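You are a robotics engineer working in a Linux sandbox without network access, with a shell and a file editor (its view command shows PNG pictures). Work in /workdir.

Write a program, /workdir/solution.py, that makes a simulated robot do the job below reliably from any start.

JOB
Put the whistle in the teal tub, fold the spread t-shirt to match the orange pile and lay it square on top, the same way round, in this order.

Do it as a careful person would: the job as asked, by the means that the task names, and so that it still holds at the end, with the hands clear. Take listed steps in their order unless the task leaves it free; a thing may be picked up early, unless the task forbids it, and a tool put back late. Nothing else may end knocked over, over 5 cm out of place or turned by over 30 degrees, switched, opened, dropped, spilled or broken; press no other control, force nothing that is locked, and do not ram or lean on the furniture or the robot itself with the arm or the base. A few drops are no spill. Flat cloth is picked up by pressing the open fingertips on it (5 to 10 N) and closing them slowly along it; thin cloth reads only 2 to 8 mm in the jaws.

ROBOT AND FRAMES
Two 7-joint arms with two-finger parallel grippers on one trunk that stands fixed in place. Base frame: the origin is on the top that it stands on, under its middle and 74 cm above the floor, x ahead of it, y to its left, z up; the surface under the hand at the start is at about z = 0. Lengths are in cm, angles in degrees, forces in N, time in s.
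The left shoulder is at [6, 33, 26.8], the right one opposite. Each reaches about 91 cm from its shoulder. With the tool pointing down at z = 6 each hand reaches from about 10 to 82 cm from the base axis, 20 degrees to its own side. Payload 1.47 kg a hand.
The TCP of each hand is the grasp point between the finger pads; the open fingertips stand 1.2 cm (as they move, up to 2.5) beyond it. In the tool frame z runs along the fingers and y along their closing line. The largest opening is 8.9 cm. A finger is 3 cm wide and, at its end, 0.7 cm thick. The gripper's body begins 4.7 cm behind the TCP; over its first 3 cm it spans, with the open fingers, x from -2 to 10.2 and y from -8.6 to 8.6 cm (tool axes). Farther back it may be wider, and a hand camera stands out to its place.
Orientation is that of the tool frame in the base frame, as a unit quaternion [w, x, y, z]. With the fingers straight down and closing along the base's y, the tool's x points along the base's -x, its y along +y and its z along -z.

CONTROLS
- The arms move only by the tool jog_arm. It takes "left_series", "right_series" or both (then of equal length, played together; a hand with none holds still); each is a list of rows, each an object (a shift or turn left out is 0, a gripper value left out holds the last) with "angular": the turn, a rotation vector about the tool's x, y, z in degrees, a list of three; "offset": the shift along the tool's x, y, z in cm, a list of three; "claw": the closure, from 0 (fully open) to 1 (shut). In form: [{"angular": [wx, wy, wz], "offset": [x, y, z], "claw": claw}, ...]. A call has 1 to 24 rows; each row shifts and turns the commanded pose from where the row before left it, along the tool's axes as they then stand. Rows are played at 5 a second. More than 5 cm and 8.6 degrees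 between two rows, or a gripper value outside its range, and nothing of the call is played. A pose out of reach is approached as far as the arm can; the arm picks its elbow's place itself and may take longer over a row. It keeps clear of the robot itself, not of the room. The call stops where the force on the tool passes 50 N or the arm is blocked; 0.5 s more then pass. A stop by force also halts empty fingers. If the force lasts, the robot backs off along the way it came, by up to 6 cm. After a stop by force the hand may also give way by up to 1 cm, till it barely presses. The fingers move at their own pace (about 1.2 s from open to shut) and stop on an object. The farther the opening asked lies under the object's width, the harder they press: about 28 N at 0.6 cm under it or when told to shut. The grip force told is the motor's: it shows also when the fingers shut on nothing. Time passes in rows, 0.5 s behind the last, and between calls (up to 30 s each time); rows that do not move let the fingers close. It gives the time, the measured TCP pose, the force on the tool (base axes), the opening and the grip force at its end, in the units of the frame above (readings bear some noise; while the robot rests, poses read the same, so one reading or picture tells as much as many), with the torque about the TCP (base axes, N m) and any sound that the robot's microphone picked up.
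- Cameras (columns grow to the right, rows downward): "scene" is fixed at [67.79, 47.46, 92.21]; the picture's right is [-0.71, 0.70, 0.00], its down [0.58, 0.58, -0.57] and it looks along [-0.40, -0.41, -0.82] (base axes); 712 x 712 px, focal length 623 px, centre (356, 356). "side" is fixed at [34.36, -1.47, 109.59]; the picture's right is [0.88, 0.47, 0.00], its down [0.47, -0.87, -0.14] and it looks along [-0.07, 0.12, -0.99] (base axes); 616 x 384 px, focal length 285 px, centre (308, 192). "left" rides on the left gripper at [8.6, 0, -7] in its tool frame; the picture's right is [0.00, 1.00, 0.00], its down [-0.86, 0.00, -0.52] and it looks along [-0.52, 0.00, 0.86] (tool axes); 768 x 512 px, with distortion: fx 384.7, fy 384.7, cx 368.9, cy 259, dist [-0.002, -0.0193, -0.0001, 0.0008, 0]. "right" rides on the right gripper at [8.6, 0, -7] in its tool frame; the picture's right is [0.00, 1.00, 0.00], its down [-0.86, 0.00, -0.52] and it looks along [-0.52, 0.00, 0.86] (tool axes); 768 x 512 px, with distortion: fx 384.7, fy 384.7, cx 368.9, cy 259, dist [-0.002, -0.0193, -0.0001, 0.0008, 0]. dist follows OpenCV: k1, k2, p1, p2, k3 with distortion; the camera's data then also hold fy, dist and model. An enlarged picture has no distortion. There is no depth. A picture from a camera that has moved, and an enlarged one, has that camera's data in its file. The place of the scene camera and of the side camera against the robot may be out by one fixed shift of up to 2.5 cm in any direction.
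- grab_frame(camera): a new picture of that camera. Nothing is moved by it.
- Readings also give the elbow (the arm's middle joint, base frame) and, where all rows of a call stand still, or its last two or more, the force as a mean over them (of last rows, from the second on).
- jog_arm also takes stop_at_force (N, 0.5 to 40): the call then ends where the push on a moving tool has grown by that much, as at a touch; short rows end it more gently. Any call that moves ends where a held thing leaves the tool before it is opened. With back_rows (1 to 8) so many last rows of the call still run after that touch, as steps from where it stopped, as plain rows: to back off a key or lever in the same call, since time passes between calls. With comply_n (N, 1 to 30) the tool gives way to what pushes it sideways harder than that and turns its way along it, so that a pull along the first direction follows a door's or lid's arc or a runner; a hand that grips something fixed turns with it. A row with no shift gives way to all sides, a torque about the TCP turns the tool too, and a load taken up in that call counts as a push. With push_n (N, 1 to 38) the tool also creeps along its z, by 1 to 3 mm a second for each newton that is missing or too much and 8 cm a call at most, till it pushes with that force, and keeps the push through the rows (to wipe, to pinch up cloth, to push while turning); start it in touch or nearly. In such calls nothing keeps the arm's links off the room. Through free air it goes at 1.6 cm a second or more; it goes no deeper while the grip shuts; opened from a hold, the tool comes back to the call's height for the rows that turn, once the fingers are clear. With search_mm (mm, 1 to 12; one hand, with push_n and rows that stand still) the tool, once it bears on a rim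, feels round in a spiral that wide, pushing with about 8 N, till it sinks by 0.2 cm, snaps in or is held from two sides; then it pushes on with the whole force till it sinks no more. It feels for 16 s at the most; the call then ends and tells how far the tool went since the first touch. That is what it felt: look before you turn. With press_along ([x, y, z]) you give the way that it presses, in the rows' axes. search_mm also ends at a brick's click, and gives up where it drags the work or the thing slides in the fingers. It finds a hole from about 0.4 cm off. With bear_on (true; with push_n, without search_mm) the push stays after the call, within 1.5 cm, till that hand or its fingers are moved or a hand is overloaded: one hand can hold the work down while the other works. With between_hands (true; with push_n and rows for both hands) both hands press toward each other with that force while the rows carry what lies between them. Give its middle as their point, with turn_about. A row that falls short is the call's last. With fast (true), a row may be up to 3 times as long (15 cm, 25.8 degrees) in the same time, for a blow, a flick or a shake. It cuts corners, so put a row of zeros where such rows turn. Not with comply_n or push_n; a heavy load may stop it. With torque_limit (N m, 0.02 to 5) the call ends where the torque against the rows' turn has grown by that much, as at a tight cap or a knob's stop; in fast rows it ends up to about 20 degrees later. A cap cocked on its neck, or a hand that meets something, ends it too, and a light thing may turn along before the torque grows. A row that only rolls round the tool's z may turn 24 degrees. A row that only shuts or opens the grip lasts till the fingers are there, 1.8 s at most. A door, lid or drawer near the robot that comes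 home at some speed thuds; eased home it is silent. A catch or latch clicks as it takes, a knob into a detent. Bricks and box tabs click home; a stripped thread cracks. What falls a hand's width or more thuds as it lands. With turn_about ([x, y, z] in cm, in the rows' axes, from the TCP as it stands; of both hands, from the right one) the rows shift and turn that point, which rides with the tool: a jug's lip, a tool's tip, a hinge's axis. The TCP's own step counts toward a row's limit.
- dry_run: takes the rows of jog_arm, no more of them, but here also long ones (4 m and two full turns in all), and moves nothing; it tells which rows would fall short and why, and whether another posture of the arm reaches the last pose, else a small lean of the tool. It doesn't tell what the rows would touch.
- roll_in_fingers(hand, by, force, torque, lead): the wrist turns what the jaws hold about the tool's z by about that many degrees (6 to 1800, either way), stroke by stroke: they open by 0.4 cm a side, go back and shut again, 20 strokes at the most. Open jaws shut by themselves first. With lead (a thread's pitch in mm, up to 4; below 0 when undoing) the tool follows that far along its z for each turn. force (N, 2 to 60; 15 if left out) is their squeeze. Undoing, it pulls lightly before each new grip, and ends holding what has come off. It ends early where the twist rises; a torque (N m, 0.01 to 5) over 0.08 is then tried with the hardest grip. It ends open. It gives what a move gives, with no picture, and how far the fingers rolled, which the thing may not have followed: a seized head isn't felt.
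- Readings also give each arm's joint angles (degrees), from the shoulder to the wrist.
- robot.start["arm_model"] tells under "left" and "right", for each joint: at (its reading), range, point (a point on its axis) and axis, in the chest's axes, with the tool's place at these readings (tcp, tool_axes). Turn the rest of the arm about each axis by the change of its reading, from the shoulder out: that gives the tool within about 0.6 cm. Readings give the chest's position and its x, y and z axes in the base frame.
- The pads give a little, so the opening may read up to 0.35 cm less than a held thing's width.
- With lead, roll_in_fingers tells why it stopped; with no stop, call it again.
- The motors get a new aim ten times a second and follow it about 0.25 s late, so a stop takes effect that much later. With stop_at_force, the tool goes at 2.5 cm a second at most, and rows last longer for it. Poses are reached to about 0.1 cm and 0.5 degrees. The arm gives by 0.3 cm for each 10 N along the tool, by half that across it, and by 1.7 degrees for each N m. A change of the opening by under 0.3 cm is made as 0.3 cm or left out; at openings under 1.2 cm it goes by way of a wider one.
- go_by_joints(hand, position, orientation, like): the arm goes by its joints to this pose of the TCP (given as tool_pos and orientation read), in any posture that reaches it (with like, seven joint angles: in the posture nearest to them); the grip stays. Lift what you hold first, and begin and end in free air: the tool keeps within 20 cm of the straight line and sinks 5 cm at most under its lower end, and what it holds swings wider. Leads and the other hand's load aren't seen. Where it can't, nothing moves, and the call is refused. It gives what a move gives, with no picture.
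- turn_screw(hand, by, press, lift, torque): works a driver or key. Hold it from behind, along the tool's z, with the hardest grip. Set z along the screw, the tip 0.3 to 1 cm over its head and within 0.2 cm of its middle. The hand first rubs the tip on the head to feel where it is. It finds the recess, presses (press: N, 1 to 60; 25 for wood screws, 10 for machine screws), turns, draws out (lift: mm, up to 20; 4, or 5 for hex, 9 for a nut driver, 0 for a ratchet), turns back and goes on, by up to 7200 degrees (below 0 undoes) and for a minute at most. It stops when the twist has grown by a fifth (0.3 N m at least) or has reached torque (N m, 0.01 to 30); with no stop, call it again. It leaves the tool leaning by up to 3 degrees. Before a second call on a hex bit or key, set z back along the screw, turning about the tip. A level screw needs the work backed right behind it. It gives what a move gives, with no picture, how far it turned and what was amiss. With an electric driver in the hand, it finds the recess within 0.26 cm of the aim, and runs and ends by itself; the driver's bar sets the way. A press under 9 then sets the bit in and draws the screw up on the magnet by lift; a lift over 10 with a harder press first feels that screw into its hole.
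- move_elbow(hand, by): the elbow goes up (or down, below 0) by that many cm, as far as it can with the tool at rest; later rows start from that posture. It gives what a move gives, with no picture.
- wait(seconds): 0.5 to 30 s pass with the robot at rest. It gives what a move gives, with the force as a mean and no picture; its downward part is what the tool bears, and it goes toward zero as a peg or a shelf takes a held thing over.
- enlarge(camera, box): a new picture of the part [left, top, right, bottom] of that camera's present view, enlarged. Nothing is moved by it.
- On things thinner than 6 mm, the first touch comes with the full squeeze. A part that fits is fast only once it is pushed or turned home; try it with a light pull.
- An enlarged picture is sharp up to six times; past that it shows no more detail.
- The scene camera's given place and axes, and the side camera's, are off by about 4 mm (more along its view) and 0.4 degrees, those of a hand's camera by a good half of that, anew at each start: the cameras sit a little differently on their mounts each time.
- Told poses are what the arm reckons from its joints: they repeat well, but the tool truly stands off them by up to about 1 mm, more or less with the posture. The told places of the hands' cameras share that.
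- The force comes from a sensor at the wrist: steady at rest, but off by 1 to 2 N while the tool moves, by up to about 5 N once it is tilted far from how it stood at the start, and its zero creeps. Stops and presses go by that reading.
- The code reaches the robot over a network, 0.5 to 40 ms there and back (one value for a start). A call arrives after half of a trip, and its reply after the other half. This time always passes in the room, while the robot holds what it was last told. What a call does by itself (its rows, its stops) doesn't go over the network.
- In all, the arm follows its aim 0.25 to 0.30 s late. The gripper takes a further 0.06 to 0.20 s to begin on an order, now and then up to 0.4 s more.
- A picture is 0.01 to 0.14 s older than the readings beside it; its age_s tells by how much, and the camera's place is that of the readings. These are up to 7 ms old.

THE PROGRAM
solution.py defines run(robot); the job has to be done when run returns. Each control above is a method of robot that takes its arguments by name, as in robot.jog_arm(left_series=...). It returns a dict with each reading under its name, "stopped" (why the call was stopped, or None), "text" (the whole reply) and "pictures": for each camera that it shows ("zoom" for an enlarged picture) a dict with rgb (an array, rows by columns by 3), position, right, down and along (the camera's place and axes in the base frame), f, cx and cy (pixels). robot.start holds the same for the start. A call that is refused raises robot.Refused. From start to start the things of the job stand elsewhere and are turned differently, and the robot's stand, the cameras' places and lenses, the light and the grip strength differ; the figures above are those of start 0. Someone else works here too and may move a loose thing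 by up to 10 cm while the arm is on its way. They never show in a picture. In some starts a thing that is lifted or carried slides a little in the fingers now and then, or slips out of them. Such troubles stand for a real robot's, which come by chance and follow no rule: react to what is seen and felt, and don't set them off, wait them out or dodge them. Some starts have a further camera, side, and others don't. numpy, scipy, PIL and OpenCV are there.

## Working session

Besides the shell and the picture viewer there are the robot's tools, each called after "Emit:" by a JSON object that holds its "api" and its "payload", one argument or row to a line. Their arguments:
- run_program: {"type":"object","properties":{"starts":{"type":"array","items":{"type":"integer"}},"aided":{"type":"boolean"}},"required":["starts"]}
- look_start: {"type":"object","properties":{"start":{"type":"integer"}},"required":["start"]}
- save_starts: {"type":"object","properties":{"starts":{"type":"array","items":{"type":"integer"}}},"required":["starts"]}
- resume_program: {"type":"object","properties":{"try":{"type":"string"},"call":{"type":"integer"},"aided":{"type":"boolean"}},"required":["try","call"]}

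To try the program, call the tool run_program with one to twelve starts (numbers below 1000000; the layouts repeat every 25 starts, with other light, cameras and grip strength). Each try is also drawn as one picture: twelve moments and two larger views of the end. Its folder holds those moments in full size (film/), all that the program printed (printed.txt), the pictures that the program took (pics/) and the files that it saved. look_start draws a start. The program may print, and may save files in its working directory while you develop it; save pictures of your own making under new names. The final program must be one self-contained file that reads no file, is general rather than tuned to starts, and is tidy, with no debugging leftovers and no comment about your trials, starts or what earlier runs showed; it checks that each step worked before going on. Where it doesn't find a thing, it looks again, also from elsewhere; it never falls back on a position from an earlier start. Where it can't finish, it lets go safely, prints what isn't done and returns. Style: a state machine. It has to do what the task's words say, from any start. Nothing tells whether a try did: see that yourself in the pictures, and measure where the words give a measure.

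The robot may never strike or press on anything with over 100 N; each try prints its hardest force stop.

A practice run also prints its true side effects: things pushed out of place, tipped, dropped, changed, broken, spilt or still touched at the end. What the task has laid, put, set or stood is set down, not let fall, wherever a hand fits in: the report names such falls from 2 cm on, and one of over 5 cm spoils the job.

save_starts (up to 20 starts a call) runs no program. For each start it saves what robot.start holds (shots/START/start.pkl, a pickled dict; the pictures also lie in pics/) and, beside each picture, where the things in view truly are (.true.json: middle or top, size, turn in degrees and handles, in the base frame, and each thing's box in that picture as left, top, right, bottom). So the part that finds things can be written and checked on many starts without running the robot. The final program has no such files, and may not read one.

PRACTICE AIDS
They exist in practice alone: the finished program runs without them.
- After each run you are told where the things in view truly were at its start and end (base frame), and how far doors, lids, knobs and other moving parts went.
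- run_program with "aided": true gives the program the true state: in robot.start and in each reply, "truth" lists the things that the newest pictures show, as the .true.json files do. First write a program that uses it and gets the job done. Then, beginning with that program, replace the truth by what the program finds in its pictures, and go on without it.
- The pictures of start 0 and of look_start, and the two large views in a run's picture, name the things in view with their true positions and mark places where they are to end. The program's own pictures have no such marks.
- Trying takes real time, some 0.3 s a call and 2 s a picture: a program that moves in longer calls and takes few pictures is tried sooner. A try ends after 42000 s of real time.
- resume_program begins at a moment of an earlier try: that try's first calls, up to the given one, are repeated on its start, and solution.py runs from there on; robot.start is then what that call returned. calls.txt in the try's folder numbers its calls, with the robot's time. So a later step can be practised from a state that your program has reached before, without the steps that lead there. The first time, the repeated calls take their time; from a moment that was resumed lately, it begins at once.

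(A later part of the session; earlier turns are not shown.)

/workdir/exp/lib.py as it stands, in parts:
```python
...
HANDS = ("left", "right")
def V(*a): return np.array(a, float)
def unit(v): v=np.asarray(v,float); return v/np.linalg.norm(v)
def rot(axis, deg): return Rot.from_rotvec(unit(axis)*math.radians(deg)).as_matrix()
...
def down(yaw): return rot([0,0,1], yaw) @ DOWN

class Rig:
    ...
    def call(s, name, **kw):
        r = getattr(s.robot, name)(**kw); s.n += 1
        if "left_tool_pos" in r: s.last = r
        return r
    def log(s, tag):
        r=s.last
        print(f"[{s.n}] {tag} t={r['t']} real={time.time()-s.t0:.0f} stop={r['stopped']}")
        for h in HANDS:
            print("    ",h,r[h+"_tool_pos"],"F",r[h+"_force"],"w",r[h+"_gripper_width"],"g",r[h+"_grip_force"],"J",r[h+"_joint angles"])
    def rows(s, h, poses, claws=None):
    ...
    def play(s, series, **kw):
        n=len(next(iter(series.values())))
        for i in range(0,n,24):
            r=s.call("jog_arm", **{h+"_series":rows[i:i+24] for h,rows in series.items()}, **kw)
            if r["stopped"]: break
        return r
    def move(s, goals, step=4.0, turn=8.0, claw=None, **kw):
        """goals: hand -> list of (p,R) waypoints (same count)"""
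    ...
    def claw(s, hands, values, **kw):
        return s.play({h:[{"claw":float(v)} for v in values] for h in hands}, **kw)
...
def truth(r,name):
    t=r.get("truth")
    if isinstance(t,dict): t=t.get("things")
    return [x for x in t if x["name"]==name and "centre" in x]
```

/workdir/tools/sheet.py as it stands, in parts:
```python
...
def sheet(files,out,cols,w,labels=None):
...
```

Emit:
{"api": "run_program", "payload": {
  "starts": [1,4,5,9,12,13,16,18,19,22,23,24],
  "aided": true
}}

```text
start 1: the program ran to its end; ended at 2 s after 4 calls; force stops 0; side effects: none; picture: runs/004_start1/film.png
truly, at the start (base frame, cm): whistle middle [28.8, -39.4, 0.9], turned -95.0 degrees; teal tub top [23.4, 35.2, 0.4], turned 95.0 degrees; orange t-shirt middle [36.6, -8.7, 0.2], its own corners (two of the hem, then the upper outer ends) [[63.7, -25.2, 0.2], [61.3, 11.2, 0.3], [22.1, 17.9, 0.3], [25.8, -36.9, 0.3]], the middle of its top edge [14.2, -10.1, 0.2], 100% lying open; folded orange t-shirt middle [45.5, 35.3, 3.1], turned 91.0 degrees; folded orange t-shirt middle [44.7, 34.8, 1.0], turned 89.0 degrees; teal tub middle [23.4, 35.2, 2.0], turned 95.0 degrees
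truly, at the end (base frame, cm): whistle middle [28.8, -39.4, 0.9], turned -95.0 degrees; teal tub top [23.4, 35.2, 0.4], turned 95.0 degrees; orange t-shirt middle [36.6, -8.7, 0.2], its own corners (two of the hem, then the upper outer ends) [[63.7, -25.2, 0.2], [61.3, 11.2, 0.3], [22.1, 17.9, 0.3], [25.8, -36.9, 0.3]], the middle of its top edge [14.2, -10.1, 0.2], 100% lying open
T0 1798524560.3202567
[1] look t=2.0 real=5 stop=None
     left [27.97, 21.98, 45.02] F [-0.3, 0.0, -0.2] w 0.0 g 18.0 J [23.1, -23.4, -2.9, 101.2, 6.8, 120.5, -156.8]
     right [27.99, -22.01, 44.99] F [-0.1, 0.2, 0.0] w 0.0 g 17.8 J [92.5, -40.3, -41.2, 100.9, -9.5, 121.5, -123.6]
[4] snap t=2.0 real=10 stop=None
     left [27.97, 21.98, 45.02] F [-0.3, 0.0, -0.2] w 0.0 g 18.0 J [23.1, -23.4, -2.9, 101.2, 6.8, 120.5, -156.8]
     right [27.99, -22.01, 44.99] F [-0.1, 0.2, 0.0] w 0.0 g 17.8 J [92.5, -40.3, -41.2, 100.9, -9.5, 121.5, -123.6]
T1 1798524570.1807024

start 4: the program ran to its end; ended at 2 s after 4 calls; force stops 0; side effects: none; picture: runs/004_start4/film.png
truly, at the start (base frame, cm): whistle middle [41.5, -20.2, 0.9], turned 170.0 degrees; teal tub top [19.6, 35.3, 0.4], turned 93.0 degrees; orange t-shirt middle [34.1, 0.9, 0.2], its own corners (two of the hem, then the upper outer ends) [[61.3, -15.5, 0.2], [58.7, 20.9, 0.3], [19.5, 27.4, 0.3], [23.3, -27.3, 0.3]], the middle of its top edge [11.7, -0.6, 0.2], 100% lying open; folded orange t-shirt middle [45.5, 45.3, 3.1], turned 91.0 degrees; folded orange t-shirt middle [44.7, 44.8, 1.0], turned 89.0 degrees; teal tub middle [19.6, 35.3, 2.0], turned 93.0 degrees
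truly, at the end (base frame, cm): whistle middle [41.5, -20.2, 0.9], turned 170.0 degrees; teal tub top [19.6, 35.3, 0.4], turned 93.0 degrees; orange t-shirt middle [34.1, 0.9, 0.2], its own corners (two of the hem, then the upper outer ends) [[61.3, -15.5, 0.2], [58.7, 20.9, 0.3], [19.5, 27.4, 0.3], [23.3, -27.3, 0.3]], the middle of its top edge [11.7, -0.6, 0.2], 100% lying open
T0 1798524526.9849648
[1] look t=1.9 real=4 stop=None
     left [28.0, 21.99, 45.0] F [0.2, -0.2, -0.6] w 0.0 g 20.2 J [37.8, -24.0, -12.8, 101.1, 4.2, 120.2, -151.6]
     right [28.06, -22.06, 45.01] F [-0.2, 0.0, -0.2] w 0.0 g 20.7 J [79.0, -34.1, -36.5, 101.4, -5.3, 119.9, -132.1]
[4] snap t=1.9 real=9 stop=None
     left [28.0, 21.99, 45.0] F [0.2, -0.2, -0.6] w 0.0 g 20.2 J [37.8, -24.0, -12.8, 101.1, 4.2, 120.2, -151.6]
     right [28.06, -22.06, 45.01] F [-0.2, 0.0, -0.2] w 0.0 g 20.7 J [79.0, -34.1, -36.5, 101.4, -5.3, 119.9, -132.1]
T1 1798524536.2312076

start 5: the program ran to its end; ended at 2 s after 4 calls; force stops 0; side effects: none; picture: runs/004_start5/film.png
truly, at the start (base frame, cm): whistle middle [47.3, -29.2, 0.9], turned -80.0 degrees; teal tub top [14.4, 46.4, 0.4], turned 76.0 degrees; orange t-shirt middle [30.9, 1.9, 0.2], its own corners (two of the hem, then the upper outer ends) [[58.3, -14.1, 0.2], [55.3, 22.2, 0.3], [16.0, 28.2, 0.3], [20.5, -26.5, 0.3]], the middle of its top edge [8.6, 0.1, 0.2], 100% lying open; folded orange t-shirt middle [45.5, 45.3, 3.1], turned 91.0 degrees; folded orange t-shirt middle [44.7, 44.8, 1.0], turned 89.0 degrees
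truly, at the end (base frame, cm): whistle middle [47.3, -29.2, 0.9], turned -80.0 degrees; teal tub top [14.4, 46.4, 0.4], turned 76.0 degrees; orange t-shirt middle [30.9, 1.9, 0.2], its own corners (two of the hem, then the upper outer ends) [[58.3, -14.1, 0.2], [55.3, 22.2, 0.3], [16.0, 28.2, 0.3], [20.5, -26.5, 0.3]], the middle of its top edge [8.6, 0.1, 0.2], 100% lying open
T0 1798524556.609186
[1] look t=2.2 real=6 stop=None
     left [28.05, 22.08, 45.01] F [0.3, 0.0, -0.4] w 0.0 g 22.9 J [89.7, -38.8, -40.5, 101.0, -8.6, 121.1, -125.3]
     right [27.98, -21.99, 45.0] F [-0.1, 0.0, -0.2] w 0.0 g 23.8 J [50.2, -25.9, -20.9, 101.4, 2.0, 119.7, -146.6]
[4] snap t=2.2 real=10 stop=None
     left [28.05, 22.08, 45.01] F [0.3, 0.0, -0.4] w 0.0 g 22.9 J [89.7, -38.8, -40.5, 101.0, -8.6, 121.1, -125.3]
     right [27.98, -21.99, 45.0] F [-0.1, 0.0, -0.2] w 0.0 g 23.8 J [50.2, -25.9, -20.9, 101.4, 2.0, 119.7, -146.6]
T1 1798524566.8447037

start 9: the program ran to its end; ended at 2 s after 4 calls; force stops 0; side effects: none; picture: runs/004_start9/film.png
truly, at the start (base frame, cm): whistle middle [31.8, -31.1, 0.9], turned 133.0 degrees; teal tub top [22.6, 34.9, 0.4], turned 90.0 degrees; orange t-shirt middle [30.0, 2.1, 0.2], its own corners (two of the hem, then the upper outer ends) [[56.4, -15.5, 0.2], [55.5, 21.0, 0.3], [16.7, 29.1, 0.9], [18.0, -25.7, 0.3]], the middle of its top edge [7.6, 1.5, 0.2], 100% lying open; teal tub middle [22.6, 34.9, 2.0], turned 90.0 degrees; folded orange t-shirt middle [45.5, 45.3, 3.1], turned 91.0 degrees; folded orange t-shirt middle [44.7, 44.8, 1.0], turned 89.0 degrees
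truly, at the end (base frame, cm): whistle middle [31.8, -31.1, 0.9], turned 133.0 degrees; teal tub top [22.6, 34.9, 0.4], turned 90.0 degrees; orange t-shirt middle [30.0, 2.1, 0.2], its own corners (two of the hem, then the upper outer ends) [[56.4, -15.5, 0.2], [55.5, 21.0, 0.3], [16.7, 29.1, 0.9], [18.0, -25.7, 0.3]], the middle of its top edge [7.6, 1.5, 0.2], 100% lying open
T0 1798524560.5081007
[1] look t=1.7 real=4 stop=None
     left [27.98, 22.07, 45.05] F [-0.1, -0.2, -0.1] w 0.0 g 22.5 J [60.6, -28.2, -27.1, 101.5, -0.5, 119.6, -142.1]
     right [28.0, -22.03, 45.04] F [0.1, -0.3, -0.1] w 0.0 g 13.1 J [80.3, -34.2, -37.1, 101.1, -5.5, 120.4, -131.6]
[4] snap t=1.7 real=8 stop=None
     left [27.98, 22.07, 45.05] F [-0.1, -0.2, -0.1] w 0.0 g 22.5 J [60.6, -28.2, -27.1, 101.5, -0.5, 119.6, -142.1]
     right [28.0, -22.03, 45.04] F [0.1, -0.3, -0.1] w 0.0 g 13.1 J [80.3, -34.2, -37.1, 101.1, -5.5, 120.4, -131.6]
T1 1798524568.857548

start 12: the program ran to its end; ended at 2 s after 4 calls; force stops 0; side effects: none; picture: runs/004_start12/film.png
truly, at the start (base frame, cm): whistle middle [19.2, -30.1, 0.9], turned -56.0 degrees; teal tub top [19.5, 38.6, 0.4], turned 107.0 degrees; orange t-shirt middle [36.8, 1.6, 0.2], its own corners (two of the hem, then the upper outer ends) [[63.7, -15.3, 0.2], [61.8, 21.2, 0.3], [22.8, 28.4, 0.3], [25.5, -26.4, 0.3]], the middle of its top edge [14.4, 0.5, 0.2], 100% lying open; folded orange t-shirt middle [45.5, 45.3, 3.1], turned 91.0 degrees; folded orange t-shirt middle [44.7, 44.8, 1.0], turned 89.0 degrees; teal tub middle [19.5, 38.6, 2.0], turned 107.0 degrees
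truly, at the end (base frame, cm): whistle middle [19.2, -30.1, 0.9], turned -56.0 degrees; teal tub top [19.5, 38.6, 0.4], turned 107.0 degrees; orange t-shirt middle [36.8, 1.6, 0.2], its own corners (two of the hem, then the upper outer ends) [[63.7, -15.3, 0.2], [61.8, 21.2, 0.3], [22.8, 28.4, 0.3], [25.5, -26.4, 0.3]], the middle of its top edge [14.4, 0.5, 0.2], 100% lying open
T0 1798524559.0098503
[1] look t=1.8 real=4 stop=None
     left [27.97, 22.0, 45.05] F [-0.1, -0.1, 0.0] w 0.0 g 17.3 J [38.9, -24.3, -13.4, 101.2, 4.0, 120.1, -151.1]
     right [28.01, -21.97, 45.05] F [0.1, 0.1, 0.2] w 0.0 g 20.6 J [78.7, -33.7, -36.4, 101.2, -4.9, 120.0, -132.5]
[4] snap t=1.8 real=9 stop=None
     left [27.97, 22.0, 45.05] F [-0.1, -0.1, 0.0] w 0.0 g 17.3 J [38.9, -24.3, -13.4, 101.2, 4.0, 120.1, -151.1]
     right [28.01, -21.97, 45.05] F [0.1, 0.1, 0.2] w 0.0 g 20.6 J [78.7, -33.7, -36.4, 101.2, -4.9, 120.0, -132.5]
T1 1798524567.6555932

start 13: the program ran to its end; ended at 3 s after 4 calls; force stops 0; side effects: none; picture: runs/004_start13/film.png
truly, at the start (base frame, cm): whistle middle [36.5, -38.6, 0.9], turned -19.0 degrees; teal tub top [22.0, 32.2, 0.4], turned 85.0 degrees; orange t-shirt middle [35.4, -7.3, 0.2], its own corners (two of the hem, then the upper outer ends) [[61.9, -24.8, 0.2], [60.8, 11.7, 0.3], [21.9, 19.7, 0.3], [23.5, -35.1, 0.3]], the middle of its top edge [13.0, -8.0, 0.2], 100% lying open; folded orange t-shirt middle [45.5, 35.3, 3.1], turned 91.0 degrees; folded orange t-shirt middle [44.7, 34.8, 1.0], turned 89.0 degrees; teal tub middle [22.0, 32.2, 2.0], turned 85.0 degrees
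truly, at the end (base frame, cm): whistle middle [36.5, -38.6, 0.9], turned -19.0 degrees; teal tub top [22.0, 32.2, 0.4], turned 85.0 degrees; orange t-shirt middle [35.4, -7.3, 0.2], its own corners (two of the hem, then the upper outer ends) [[61.9, -24.8, 0.2], [60.8, 11.7, 0.3], [21.9, 19.7, 0.3], [23.5, -35.1, 0.3]], the middle of its top edge [13.0, -8.0, 0.2], 100% lying open
T0 1798524559.7011008
[1] look t=2.6 real=7 stop=None
     left [27.97, 22.01, 44.97] F [-0.4, -0.4, -0.3] w 0.0 g 15.4 J [58.9, -27.5, -26.3, 101.4, 0.2, 119.8, -142.9]
     right [27.94, -22.07, 44.96] F [0.2, -0.2, -0.1] w 0.0 g 15.8 J [-70.6, -49.4, 42.9, 97.1, 25.6, 136.1, 152.9]
[4] snap t=2.6 real=11 stop=None
     left [27.97, 22.01, 44.97] F [-0.4, -0.4, -0.3] w 0.0 g 15.4 J [58.9, -27.5, -26.3, 101.4, 0.2, 119.8, -142.9]
     right [27.94, -22.07, 44.96] F [0.2, -0.2, -0.1] w 0.0 g 15.8 J [-70.6, -49.4, 42.9, 97.1, 25.6, 136.1, 152.9]
T1 1798524571.127421

start 16: the program ran to its end; ended at 2 s after 4 calls; force stops 0; side effects: none; picture: runs/004_start16/film.png
truly, at the start (base frame, cm): whistle middle [37.8, 27.3, 0.9], turned -135.0 degrees; teal tub top [39.6, -58.1, 0.4], turned -77.0 degrees; orange t-shirt middle [31.4, -6.7, 0.2], its own corners (two of the hem, then the upper outer ends) [[5.2, 11.1, 0.2], [5.7, -25.3, 0.3], [44.5, -33.9, 0.3], [43.7, 21.0, 0.3]], the middle of its top edge [53.8, -6.3, 0.2], 100% lying open; teal tub middle [39.6, -58.1, 2.0], turned -77.0 degrees; folded orange t-shirt middle [14.5, -55.3, 3.1], turned -89.0 degrees; folded orange t-shirt middle [15.3, -54.8, 1.0], turned -91.0 degrees
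truly, at the end (base frame, cm): whistle middle [37.8, 27.3, 0.9], turned -135.0 degrees; teal tub top [39.6, -58.1, 0.4], turned -77.0 degrees; orange t-shirt middle [31.4, -6.7, 0.2], its own corners (two of the hem, then the upper outer ends) [[5.2, 11.1, 0.2], [5.7, -25.3, 0.3], [44.5, -33.9, 0.3], [43.7, 21.0, 0.3]], the middle of its top edge [53.8, -6.3, 0.2], 100% lying open
T0 1798524528.8414023
[1] look t=2.2 real=7 stop=None
     left [28.02, 21.97, 44.97] F [0.5, -0.4, -0.6] w 0.0 g 16.4 J [21.0, -23.3, -1.5, 101.2, 7.3, 120.6, -157.5]
     right [27.87, -21.98, 44.98] F [-0.2, 0.3, -0.1] w 0.0 g 17.2 J [-65.7, -46.4, 42.6, 97.7, 24.7, 134.3, 157.5]
[4] snap t=2.2 real=12 stop=None
     left [28.02, 21.97, 44.97] F [0.5, -0.4, -0.6] w 0.0 g 16.4 J [21.0, -23.3, -1.5, 101.2, 7.3, 120.6, -157.5]
     right [27.87, -21.98, 44.98] F [-0.2, 0.3, -0.1] w 0.0 g 17.2 J [-65.7, -46.4, 42.6, 97.7, 24.7, 134.3, 157.5]
T1 1798524541.236369

start 18: the program ran to its end; ended at 2 s after 4 calls; force stops 0; side effects: none; picture: runs/004_start18/film.png
truly, at the start (base frame, cm): whistle middle [32.4, -18.5, 0.9], turned -122.0 degrees; teal tub top [15.7, 46.0, 0.4], turned 105.0 degrees; orange t-shirt middle [35.1, 9.0, 0.2], its own corners (two of the hem, then the upper outer ends) [[62.8, -6.5, 0.2], [59.1, 29.8, 0.3], [19.7, 35.0, 0.3], [25.3, -19.6, 0.3]], the middle of its top edge [12.8, 6.7, 0.2], 100% lying open; folded orange t-shirt middle [45.5, 55.3, 3.1], turned 91.0 degrees; folded orange t-shirt middle [44.7, 54.8, 1.0], turned 89.0 degrees; teal tub middle [15.7, 46.0, 2.0], turned 105.0 degrees
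truly, at the end (base frame, cm): whistle middle [32.4, -18.5, 0.9], turned -122.0 degrees; teal tub top [15.7, 46.0, 0.4], turned 105.0 degrees; orange t-shirt middle [35.1, 9.0, 0.2], its own corners (two of the hem, then the upper outer ends) [[62.8, -6.5, 0.2], [59.1, 29.8, 0.3], [19.7, 35.0, 0.3], [25.3, -19.6, 0.3]], the middle of its top edge [12.8, 6.7, 0.2], 100% lying open
T0 1798524527.5175588
[1] look t=2.0 real=5 stop=None
     left [27.98, 21.96, 44.96] F [0.0, -0.3, 0.3] w 0.0 g 21.0 J [-66.5, -46.7, 42.8, 97.5, 24.9, 134.5, 157.2]
     right [27.96, -22.02, 44.9] F [0.1, 0.4, 0.1] w 0.0 g 20.5 J [33.0, -24.0, -9.6, 101.5, 5.0, 120.0, -153.2]
[4] snap t=2.0 real=11 stop=None
     left [27.98, 21.96, 44.96] F [0.0, -0.3, 0.3] w 0.0 g 21.0 J [-66.5, -46.7, 42.8, 97.5, 24.9, 134.5, 157.2]
     right [27.96, -22.02, 44.9] F [0.1, 0.4, 0.1] w 0.0 g 20.5 J [33.0, -24.0, -9.6, 101.5, 5.0, 120.0, -153.2]
T1 1798524538.8810697

start 19: the program ran to its end; ended at 2 s after 4 calls; force stops 0; side effects: none; picture: runs/004_start19/film.png
truly, at the start (base frame, cm): whistle middle [48.3, -39.6, 0.9], turned 171.0 degrees; teal tub top [21.4, 48.5, 0.4], turned 70.0 degrees; orange t-shirt middle [33.4, -0.8, 0.2], its own corners (two of the hem, then the upper outer ends) [[58.9, -19.7, 0.2], [59.8, 16.8, 0.3], [21.4, 27.0, 0.3], [20.0, -27.9, 0.3]], the middle of its top edge [11.0, -0.2, 0.2], 100% lying open; folded orange t-shirt middle [45.5, 45.3, 3.1], turned 91.0 degrees; folded orange t-shirt middle [44.7, 44.8, 1.0], turned 89.0 degrees; teal tub middle [21.4, 48.5, 2.0], turned 70.0 degrees
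truly, at the end (base frame, cm): whistle middle [48.3, -39.6, 0.9], turned 171.0 degrees; teal tub top [21.4, 48.5, 0.4], turned 70.0 degrees; orange t-shirt middle [33.4, -0.8, 0.2], its own corners (two of the hem, then the upper outer ends) [[58.9, -19.7, 0.2], [59.8, 16.8, 0.3], [21.4, 27.0, 0.3], [20.0, -27.9, 0.3]], the middle of its top edge [11.0, -0.2, 0.2], 100% lying open
T0 1798524559.7423606
[1] look t=1.8 real=4 stop=None
     left [27.99, 22.0, 45.04] F [-0.2, -0.2, 0.8] w 0.0 g 22.4 J [39.1, -24.3, -13.5, 101.2, 3.9, 120.0, -150.8]
     right [27.94, -22.01, 44.97] F [-0.1, -0.2, -0.3] w 0.0 g 22.1 J [46.3, -25.6, -18.4, 101.7, 2.8, 119.5, -148.3]
[4] snap t=1.8 real=9 stop=None
     left [27.99, 22.0, 45.04] F [-0.2, -0.2, 0.8] w 0.0 g 22.4 J [39.1, -24.3, -13.5, 101.2, 3.9, 120.0, -150.8]
     right [27.94, -22.01, 44.97] F [-0.1, -0.2, -0.3] w 0.0 g 22.1 J [46.3, -25.6, -18.4, 101.7, 2.8, 119.5, -148.3]
T1 1798524568.5245626

start 22: the program ran to its end; ended at 2 s after 4 calls; force stops 0; side effects: none; picture: runs/004_start22/film.png
truly, at the start (base frame, cm): whistle middle [21.5, -28.8, 0.9], turned -116.0 degrees; teal tub top [21.0, 49.7, 0.4], turned 104.0 degrees; orange t-shirt middle [33.4, 5.8, 0.2], its own corners (two of the hem, then the upper outer ends) [[60.3, -11.1, 0.2], [58.4, 25.3, 0.3], [19.3, 32.5, 0.3], [22.1, -22.3, 0.3]], the middle of its top edge [11.0, 4.6, 0.2], 100% lying open; folded orange t-shirt middle [45.5, 55.3, 3.1], turned 91.0 degrees; teal tub middle [21.0, 49.7, 2.0], turned 104.0 degrees; folded orange t-shirt middle [44.7, 54.8, 1.0], turned 89.0 degrees
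truly, at the end (base frame, cm): whistle middle [21.5, -28.8, 0.9], turned -116.0 degrees; teal tub top [21.0, 49.7, 0.4], turned 104.0 degrees; orange t-shirt middle [33.4, 5.8, 0.2], its own corners (two of the hem, then the upper outer ends) [[60.3, -11.1, 0.2], [58.4, 25.3, 0.3], [19.3, 32.5, 0.3], [22.1, -22.3, 0.3]], the middle of its top edge [11.0, 4.6, 0.2], 100% lying open
T0 1798524526.9894037
[1] look t=2.0 real=5 stop=None
     left [28.01, 21.95, 45.03] F [-0.3, -0.1, -0.5] w 0.0 g 16.9 J [73.1, -31.3, -33.8, 101.1, -3.4, 120.0, -135.8]
     right [27.96, -22.08, 44.92] F [0.0, 0.1, -0.1] w 0.0 g 20.9 J [18.4, -23.3, 0.3, 101.2, 7.5, 120.8, -158.5]
[4] snap t=2.0 real=10 stop=None
     left [28.01, 21.95, 45.03] F [-0.3, -0.1, -0.5] w 0.0 g 16.9 J [73.1, -31.3, -33.8, 101.1, -3.4, 120.0, -135.8]
     right [27.96, -22.08, 44.92] F [0.0, 0.1, -0.1] w 0.0 g 20.9 J [18.4, -23.3, 0.3, 101.2, 7.5, 120.8, -158.5]
T1 1798524536.7369769

start 23: the program ran to its end; ended at 2 s after 4 calls; force stops 0; side effects: none; picture: runs/004_start23/film.png
truly, at the start (base frame, cm): whistle middle [26.8, -28.4, 0.9], turned -151.0 degrees; teal tub top [18.2, 58.1, 0.4], turned 99.0 degrees; orange t-shirt middle [36.1, 11.1, 0.2], its own corners (two of the hem, then the upper outer ends) [[64.2, -3.8, 0.2], [59.6, 32.4, 0.3], [20.1, 36.7, 0.3], [27.0, -17.7, 0.3]], the middle of its top edge [13.9, 8.3, 0.2], 100% lying open; folded orange t-shirt middle [45.5, 55.3, 3.1], turned 91.0 degrees; folded orange t-shirt middle [44.7, 54.8, 1.0], turned 89.0 degrees; teal tub middle [18.2, 58.1, 2.0], turned 99.0 degrees
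truly, at the end (base frame, cm): whistle middle [26.8, -28.4, 0.9], turned -151.0 degrees; teal tub top [18.2, 58.1, 0.4], turned 99.0 degrees; orange t-shirt middle [36.1, 11.1, 0.2], its own corners (two of the hem, then the upper outer ends) [[64.2, -3.8, 0.2], [59.6, 32.4, 0.3], [20.1, 36.7, 0.3], [27.0, -17.7, 0.3]], the middle of its top edge [13.9, 8.3, 0.2], 100% lying open
T0 1798524527.6172156
[1] look t=2.0 real=6 stop=None
     left [28.0, 21.98, 44.95] F [-0.1, 0.5, 0.2] w 0.0 g 21.7 J [-61.9, -43.9, 42.4, 98.0, 23.7, 132.7, 161.0]
     right [27.89, -21.99, 45.03] F [-0.2, -0.1, 0.2] w 0.0 g 19.8 J [23.9, -23.5, -3.4, 101.2, 6.8, 120.6, -156.3]
[4] snap t=2.0 real=11 stop=None
     left [28.0, 21.98, 44.95] F [-0.1, 0.5, 0.2] w 0.0 g 21.7 J [-61.9, -43.9, 42.4, 98.0, 23.7, 132.7, 161.0]
     right [27.89, -21.99, 45.03] F [-0.2, -0.1, 0.2] w 0.0 g 19.8 J [23.9, -23.5, -3.4, 101.2, 6.8, 120.6, -156.3]
T1 1798524538.4839764

start 24: the program ran to its end; ended at 3 s after 4 calls; force stops 0; side effects: none; picture: runs/004_start24/film.png
truly, at the start (base frame, cm): whistle middle [11.9, -18.5, 0.9], turned -73.0 degrees; teal tub top [13.7, 54.1, 0.4], turned 60.0 degrees; orange t-shirt middle [33.6, 9.0, 0.2], its own corners (two of the hem, then the upper outer ends) [[58.7, -10.3, 0.2], [60.3, 26.1, 0.3], [22.1, 37.0, 0.3], [19.7, -17.8, 0.3]], the middle of its top edge [11.2, 10.0, 0.2], 100% lying open; folded orange t-shirt middle [45.5, 55.3, 3.1], turned 91.0 degrees; folded orange t-shirt middle [44.7, 54.8, 1.0], turned 89.0 degrees; teal tub middle [13.7, 54.1, 2.0], turned 60.0 degrees
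truly, at the end (base frame, cm): whistle middle [11.9, -18.5, 0.9], turned -73.0 degrees; teal tub top [13.7, 54.1, 0.4], turned 60.0 degrees; orange t-shirt middle [33.6, 9.0, 0.2], its own corners (two of the hem, then the upper outer ends) [[58.7, -10.3, 0.2], [60.3, 26.1, 0.3], [22.1, 37.0, 0.3], [19.7, -17.8, 0.3]], the middle of its top edge [11.2, 10.0, 0.2], 100% lying open
T0 1798524527.7976985
[1] look t=2.4 real=6 stop=None
     left [28.0, 21.96, 44.98] F [-0.2, 0.2, 0.2] w 0.0 g 22.5 J [-65.7, -46.0, 42.9, 97.5, 24.7, 134.3, 157.7]
     right [28.06, -22.0, 44.98] F [0.7, -0.2, -0.6] w 0.0 g 20.7 J [31.8, -23.5, -8.8, 101.1, 5.3, 120.3, -153.9]
[4] snap t=2.4 real=11 stop=None
     left [28.0, 21.96, 44.98] F [-0.2, 0.2, 0.2] w 0.0 g 22.5 J [-65.7, -46.0, 42.9, 97.5, 24.7, 134.3, 157.7]
     right [28.06, -22.0, 44.98] F [0.7, -0.2, -0.6] w 0.0 g 20.7 J [31.8, -23.5, -8.8, 101.1, 5.3, 120.3, -153.9]
T1 1798524539.2888665
```

```bash
cd /workdir; for d in runs/*; do echo $d $(grep -h "^T[01]" $d/printed.txt); done
```

```text
runs/003_start0
runs/004_start1 T0 1798524560.3202567 T1 1798524570.1807024
runs/004_start12 T0 1798524559.0098503 T1 1798524567.6555932
runs/004_start13 T0 1798524559.7011008 T1 1798524571.127421
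runs/004_start16 T0 1798524528.8414023 T1 1798524541.236369
runs/004_start18 T0 1798524527.5175588 T1 1798524538.8810697
runs/004_start19 T0 1798524559.7423606 T1 1798524568.5245626
runs/004_start22 T0 1798524526.9894037 T1 1798524536.7369769
runs/004_start23 T0 1798524527.6172156 T1 1798524538.4839764
runs/004_start24 T0 1798524527.7976985 T1 1798524539.2888665
runs/004_start4 T0 1798524526.9849648 T1 1798524536.2312076
runs/004_start5 T0 1798524556.609186 T1 1798524566.8447037
runs/004_start9 T0 1798524560.5081007 T1 1798524568.857548
```

```bash
cd /workdir; cat > tools/cam.py <<'E'
import json,cv2,numpy as np
def load(path):
    d=json.load(open(path.replace('.png','.json')))
    p={k:(np.array(v,float) if isinstance(v,list) else v) for k,v in d.items()}
    p['rgb']=cv2.imread(path)[:,:,::-1].copy(); return p
def project(p,P):
    d=np.asarray(P,float)-p['position']; z=d@p['along']; x=d@p['right']/z; y=d@p['down']/z
    if 'dist' in p:
        k1,k2,p1,p2,k3=p['dist']; r2=x*x+y*y; g=1+k1*r2+k2*r2*r2+k3*r2**3
        bad=r2>2.2
        x,y=x*g+2*p1*x*y+p2*(r2+2*x*x),y*g+p1*(r2+2*y*y)+2*p2*x*y
        x=np.where(bad,1e3,x)
    u=p['f']*x+p['cx']; v=p.get('fy',p['f'])*y+p['cy']
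    return np.where(z>0,u,-1e4),v
def ortho(p,x0,x1,y0,y1,res,z=0):
    xs=np.arange(x0,x1,res); ys=np.arange(y0,y1,res)
    P=np.stack(np.broadcast_arrays(xs[:,None],ys[None,:],z),-1)
    u,v=project(p,P)
    return cv2.remap(p['rgb'],(u-.5).astype('f4'),(v-.5).astype('f4'),cv2.INTER_LINEAR)
def grid(im,x0,y0,res,step=10):
    im=np.ascontiguousarray(im[:,:,::-1])
    for x in range(int(np.ceil(x0/step))*step,int(x0+im.shape[0]*res),step):
        r=int(round((x-x0)/res)); im[r,::3]=(255,255,0); cv2.putText(im,str(x),(2,r-2),0,.4,(0,255,255),1)
    for y in range(int(np.ceil(y0/step))*step,int(y0+im.shape[1]*res),step):
        c=int(round((y-y0)/res)); im[::3,c]=(255,255,0); cv2.putText(im,str(y),(c+2,im.shape[0]-4),0,.4,(0,255,255),1)
    return im
E
ls runs/004_start1/pics; python3 - <<'E'
import sys; sys.path.insert(0,'tools')
from cam import *; from sheet import sheet
ims=[]
for s in (9,16,24):
    for f in ('003_right','002_left'):
        p=load(f'runs/004_start{s}/pics/{f}.png')
        ims.append(grid(ortho(p,-12,78,-80,80,.18),-12,-80,.18))
sheet(ims,'view/a.png',2,889)
E
```

```text
000_left.json
000_left.png
000_right.json
000_right.png
000_scene.json
000_scene.png
000_side.json
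000_side.png
002_left.json
002_left.png
003_right.json
003_right.png
004_scene.json
004_scene.png
```

View /workdir/view/a.png

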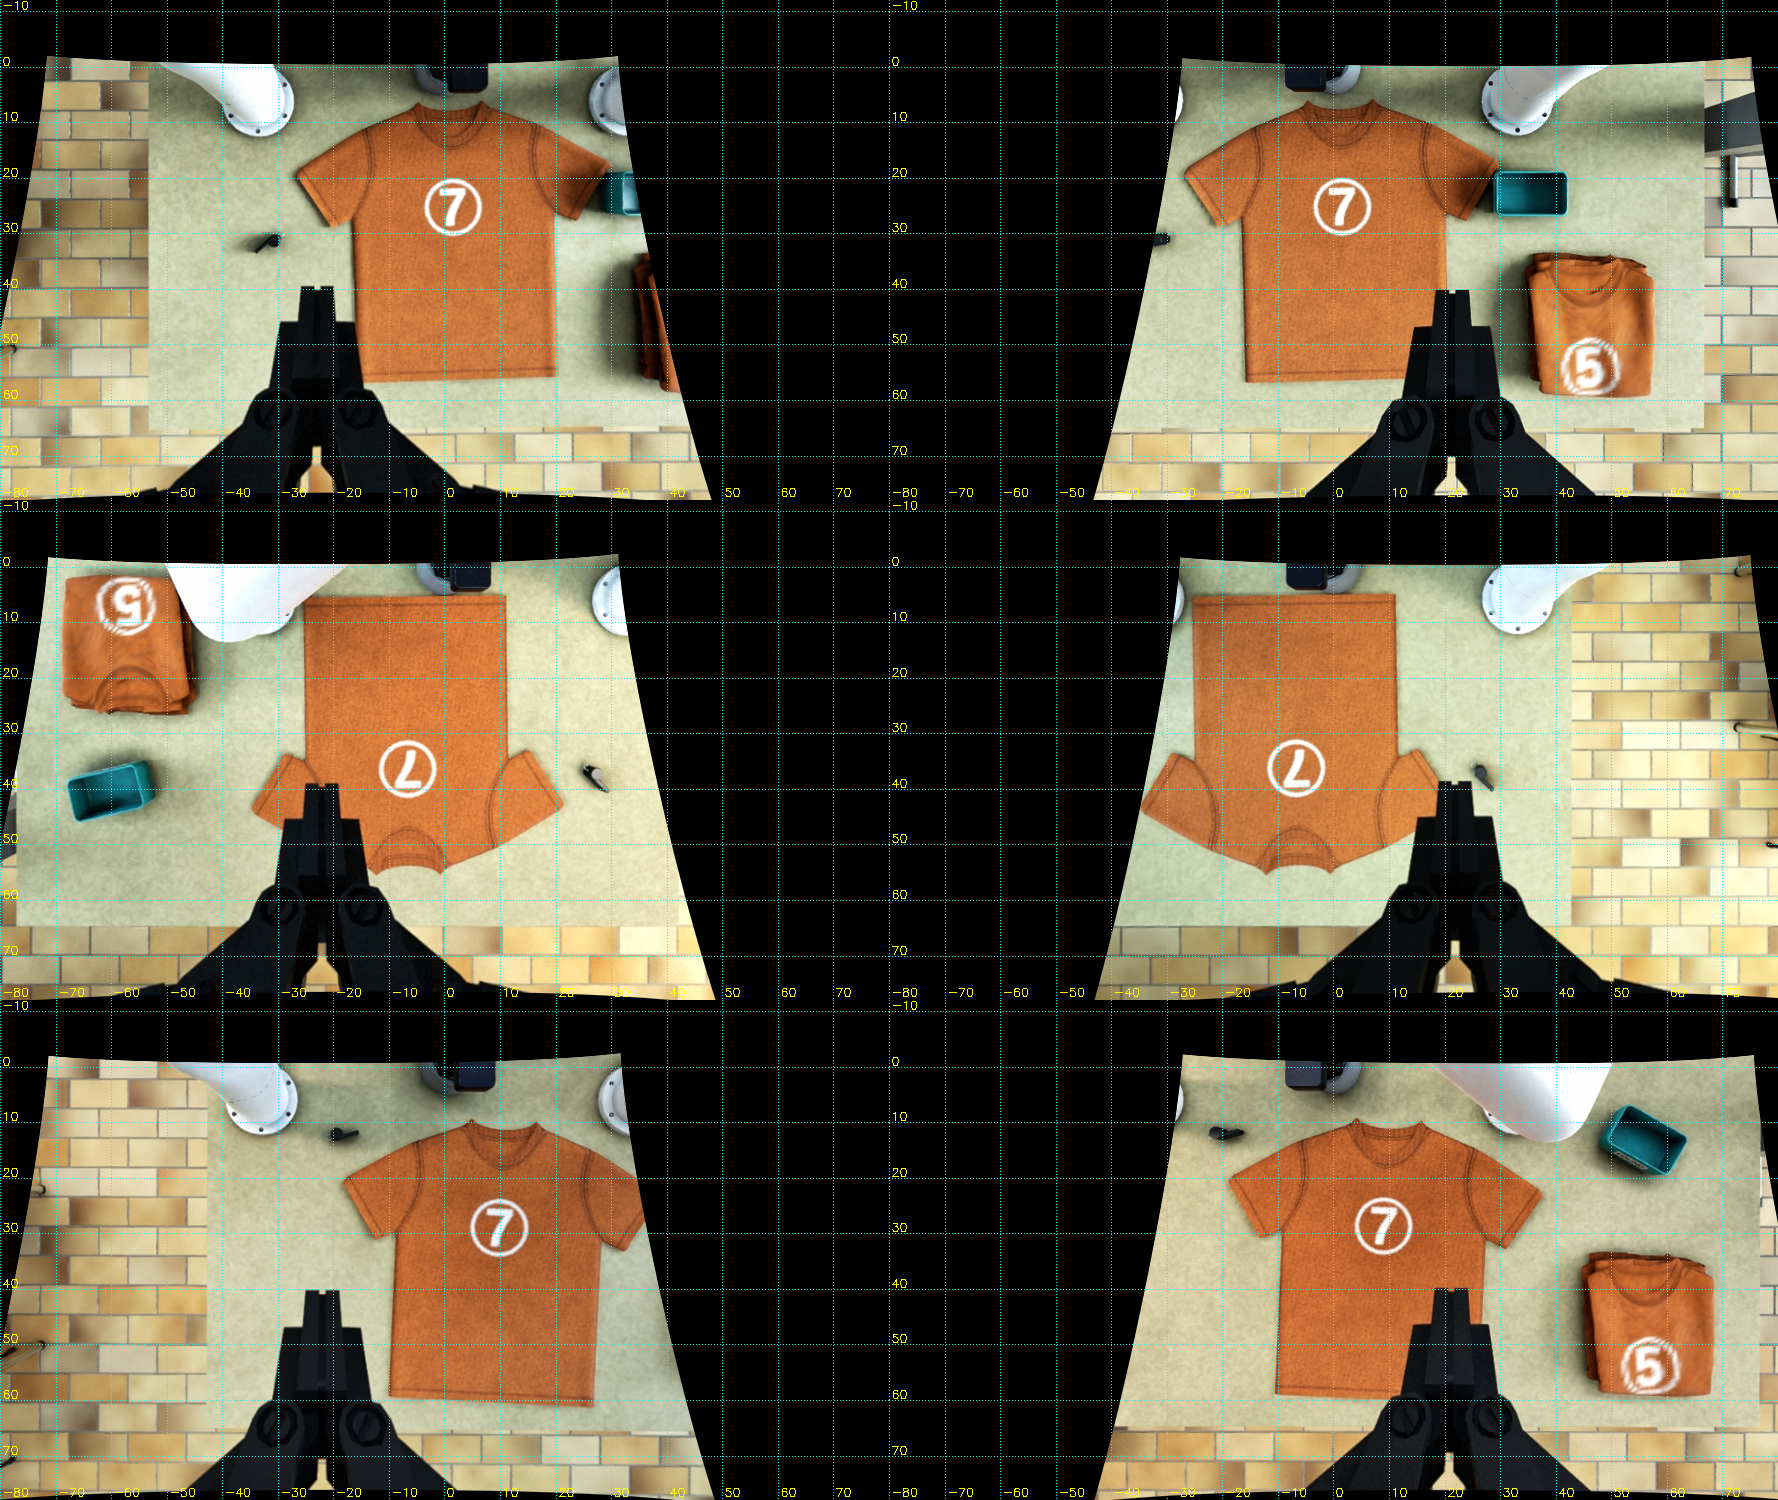

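```bash
cd /workdir
python3 - <<'E'
s=open('exp/lib.py').read()
s=s.replace('''        print(f"[{s.n}] {tag} t={r['t']} real={time.time()-s.t0:.0f} stop={r['stopped']}")
        for h in HANDS:
            print("    ",h,r[h+"_tool_pos"],"F",r[h+"_force"],"w",r[h+"_gripper_width"],"g",r[h+"_grip_force"],"J",r[h+"_joint angles"])''','''        note(f"[{s.n}] {tag} t={r['t']} real={time.time()-s.t0:.0f} stop={r['stopped']}")
        for h in HANDS:
            note("    ",h[0],r[h+"_tool_pos"],"F",r[h+"_force"],"w",r[h+"_gripper_width"],"J",[round(a) for a in r[h+"_joint angles"]])''')
s+='''
def note(*a):
    with open("log.txt","a") as f: print(*a,file=f)
TIP=2.5
UP=V(0,0,1)
def tip(p,R): return (np.asarray(p,float)-TIP*R[:,2],R)
def claw_of(w): return float(np.clip(1-w/8.88,0,1))
def layout(robot):
    w=truth(robot.start,"whistle")[0]["centre"]
    W={0:(51.2,-26.1),1:(28.8,-39.4),2:(22.9,-32.4),3:(49.8,-34.1),4:(41.5,-20.2),5:(47.3,-29.2),6:(40.4,-38.8),7:(39.6,-29.3),8:(33,-37.2),9:(31.8,-31.1),10:(41.6,-30.4),11:(39,-24.7),12:(19.2,-30.1),13:(36.5,-38.6),14:(30.9,-31.8),15:(55.1,-31.3),16:(37.8,27.3),17:(43.6,-24.4),18:(32.4,-18.5),19:(48.3,-39.6),20:(37.7,-31.5),21:(47.5,-23.7),22:(21.5,-28.8),23:(26.8,-28.4),24:(11.9,-18.5)}
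    return min(W,key=lambda k:math.dist(W[k],w[:2]))
def shirt_frame(r):
    t=truth(r,"orange t-shirt")[0]; n=V(*t["neck"][:2],0); c=t["own_corners"]
    hem=V((c[0][0]+c[1][0])/2,(c[0][1]+c[1][1])/2,0); U=unit(hem-n)
    return n,U,np.cross(UP,U)
def roll(g,amounts):
    n=max(math.ceil(abs(a)/23.5) for a in amounts.values())
    return g.play({h:[{"angular":[0,0,a/n]}]*n for h,a in amounts.items()})
def shots(g,tag,cams=("scene","left","right")):
    for c in cams:
        r=g.call("grab_frame",camera=c); p=r["pictures"][c]
        cv2.imwrite(f"s_{g.n:03d}_{tag}_{c}.jpg",p["rgb"][:,:,::-1])
        pickle.dump({k:v for k,v in p.items() if k!="rgb"},open(f"s_{g.n:03d}_{tag}_{c}.pkl","wb"))
        t=truth(r,"orange t-shirt")
        if t and c==cams[0]: note("   truth",tag,{k:t[0][k] for k in ("corners","own_corners","neck","top_z")})
def pinch(g,hands,opening,n=4,force=7,wait=1):
    rows=[{"offset":[0,0,0]}]*wait+[{"offset":[0.001,0,0],"claw":claw_of(opening*(1-(i+1)/n))} for i in range(n)]+[{"offset":[0,0,0]}]
    return g.play({h:rows for h in hands},push_n=force)
'''
open('exp/lib.py','w').write(s)
E
cat > exp/e3.py <<'E'
BASE=dict(o=4.0,n=4,lean=40,stretch=0.4,zend=1.0,drag=2.0,wc=11.4,step=3.0)
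VAR={20:{},1:dict(lean=0),11:dict(o=3.0,n=3),2:dict(lean=55,zend=1.5,stretch=0.8),10:dict(o=3.0,n=6,lean=25,stretch=0.0),21:dict(o=5.0,n=3,step=4.5)}
def run(robot):
    g=Rig(robot); P=dict(BASE,**VAR[layout(robot)]); note(layout(robot),P)
    N,U,Vv=shirt_frame(robot.start); yaw=math.degrees(math.atan2(U[1],U[0]))
    g.move({"left":(V(35,25,25),down(0)),"right":(V(35,-25,25),down(0))},step=4.8,claw=claw_of(P["o"]))
    roll(g,{"left":-180,"right":180}); g.log("rolled")
    R0=down(180+yaw)
    for k,s in enumerate((1,-1)):
        far,near=("left","right") if s>0 else ("right","left")
        us={near:3.6,far:46.0}; W=s*Vv
        def at(w,z,lean=0,st=0):
            R=rot(np.cross(UP,W),lean)@R0
            return {h:tip(N+U*(us[h]+st*(0.5 if h==far else -0.5))+W*w+UP*z,R) for h in HANDS}
        def path(pts,**kw):
            ps=[at(*p) for p in pts]; return g.move({h:[p[h] for p in ps] for h in HANDS},**kw)
        wc=P["wc"]+(0 if k==0 else 0)
        shift=0 if k==0 else -P["drag"]
        if k==1:
            g.move({"left":(V(35,22,18),R0),"right":(V(35,-22,18),R0)},step=4.8,claw=claw_of(P["o"]))
        path([(wc+shift,8),(wc+shift,0.25)],step=4.8); g.log("down")
        pinch(g,HANDS,P["o"],P["n"]); g.log("pinch"); shots(g,f"{k}pinch")
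        r=P["o"]/2; st=P["stretch"]; end=wc+shift-r+(P["drag"] if k==0 else 0.3)
        path([(wc+shift-2,3,0,st),(end-15.5,17,0,st)],step=P["step"]); g.log("top"); shots(g,f"{k}top")
        path([(end-5,6,P["lean"]*0.7,st)],step=P["step"]); g.log("mid"); shots(g,f"{k}mid")
        path([(end,P["zend"],P["lean"],st)],step=P["step"]); g.log("laid"); shots(g,f"{k}laid")
        g.claw(HANDS,[claw_of(2.5)]); shots(g,f"{k}open")
        path([(end+3.5,P["zend"]+2,P["lean"]),(end+4,10,P["lean"]/2)],step=3.5); g.log("off")
        shots(g,f"{k}off")
    g.move({"left":(V(30,24,28),R0),"right":(V(55,-16,28),R0)},step=4.8); g.log("end")
    shots(g,"end",("scene","right","side"))
E
cat exp/lib.py exp/e3.py > solution.py; python3 -m py_compile solution.py
```

```text
(no output)
```

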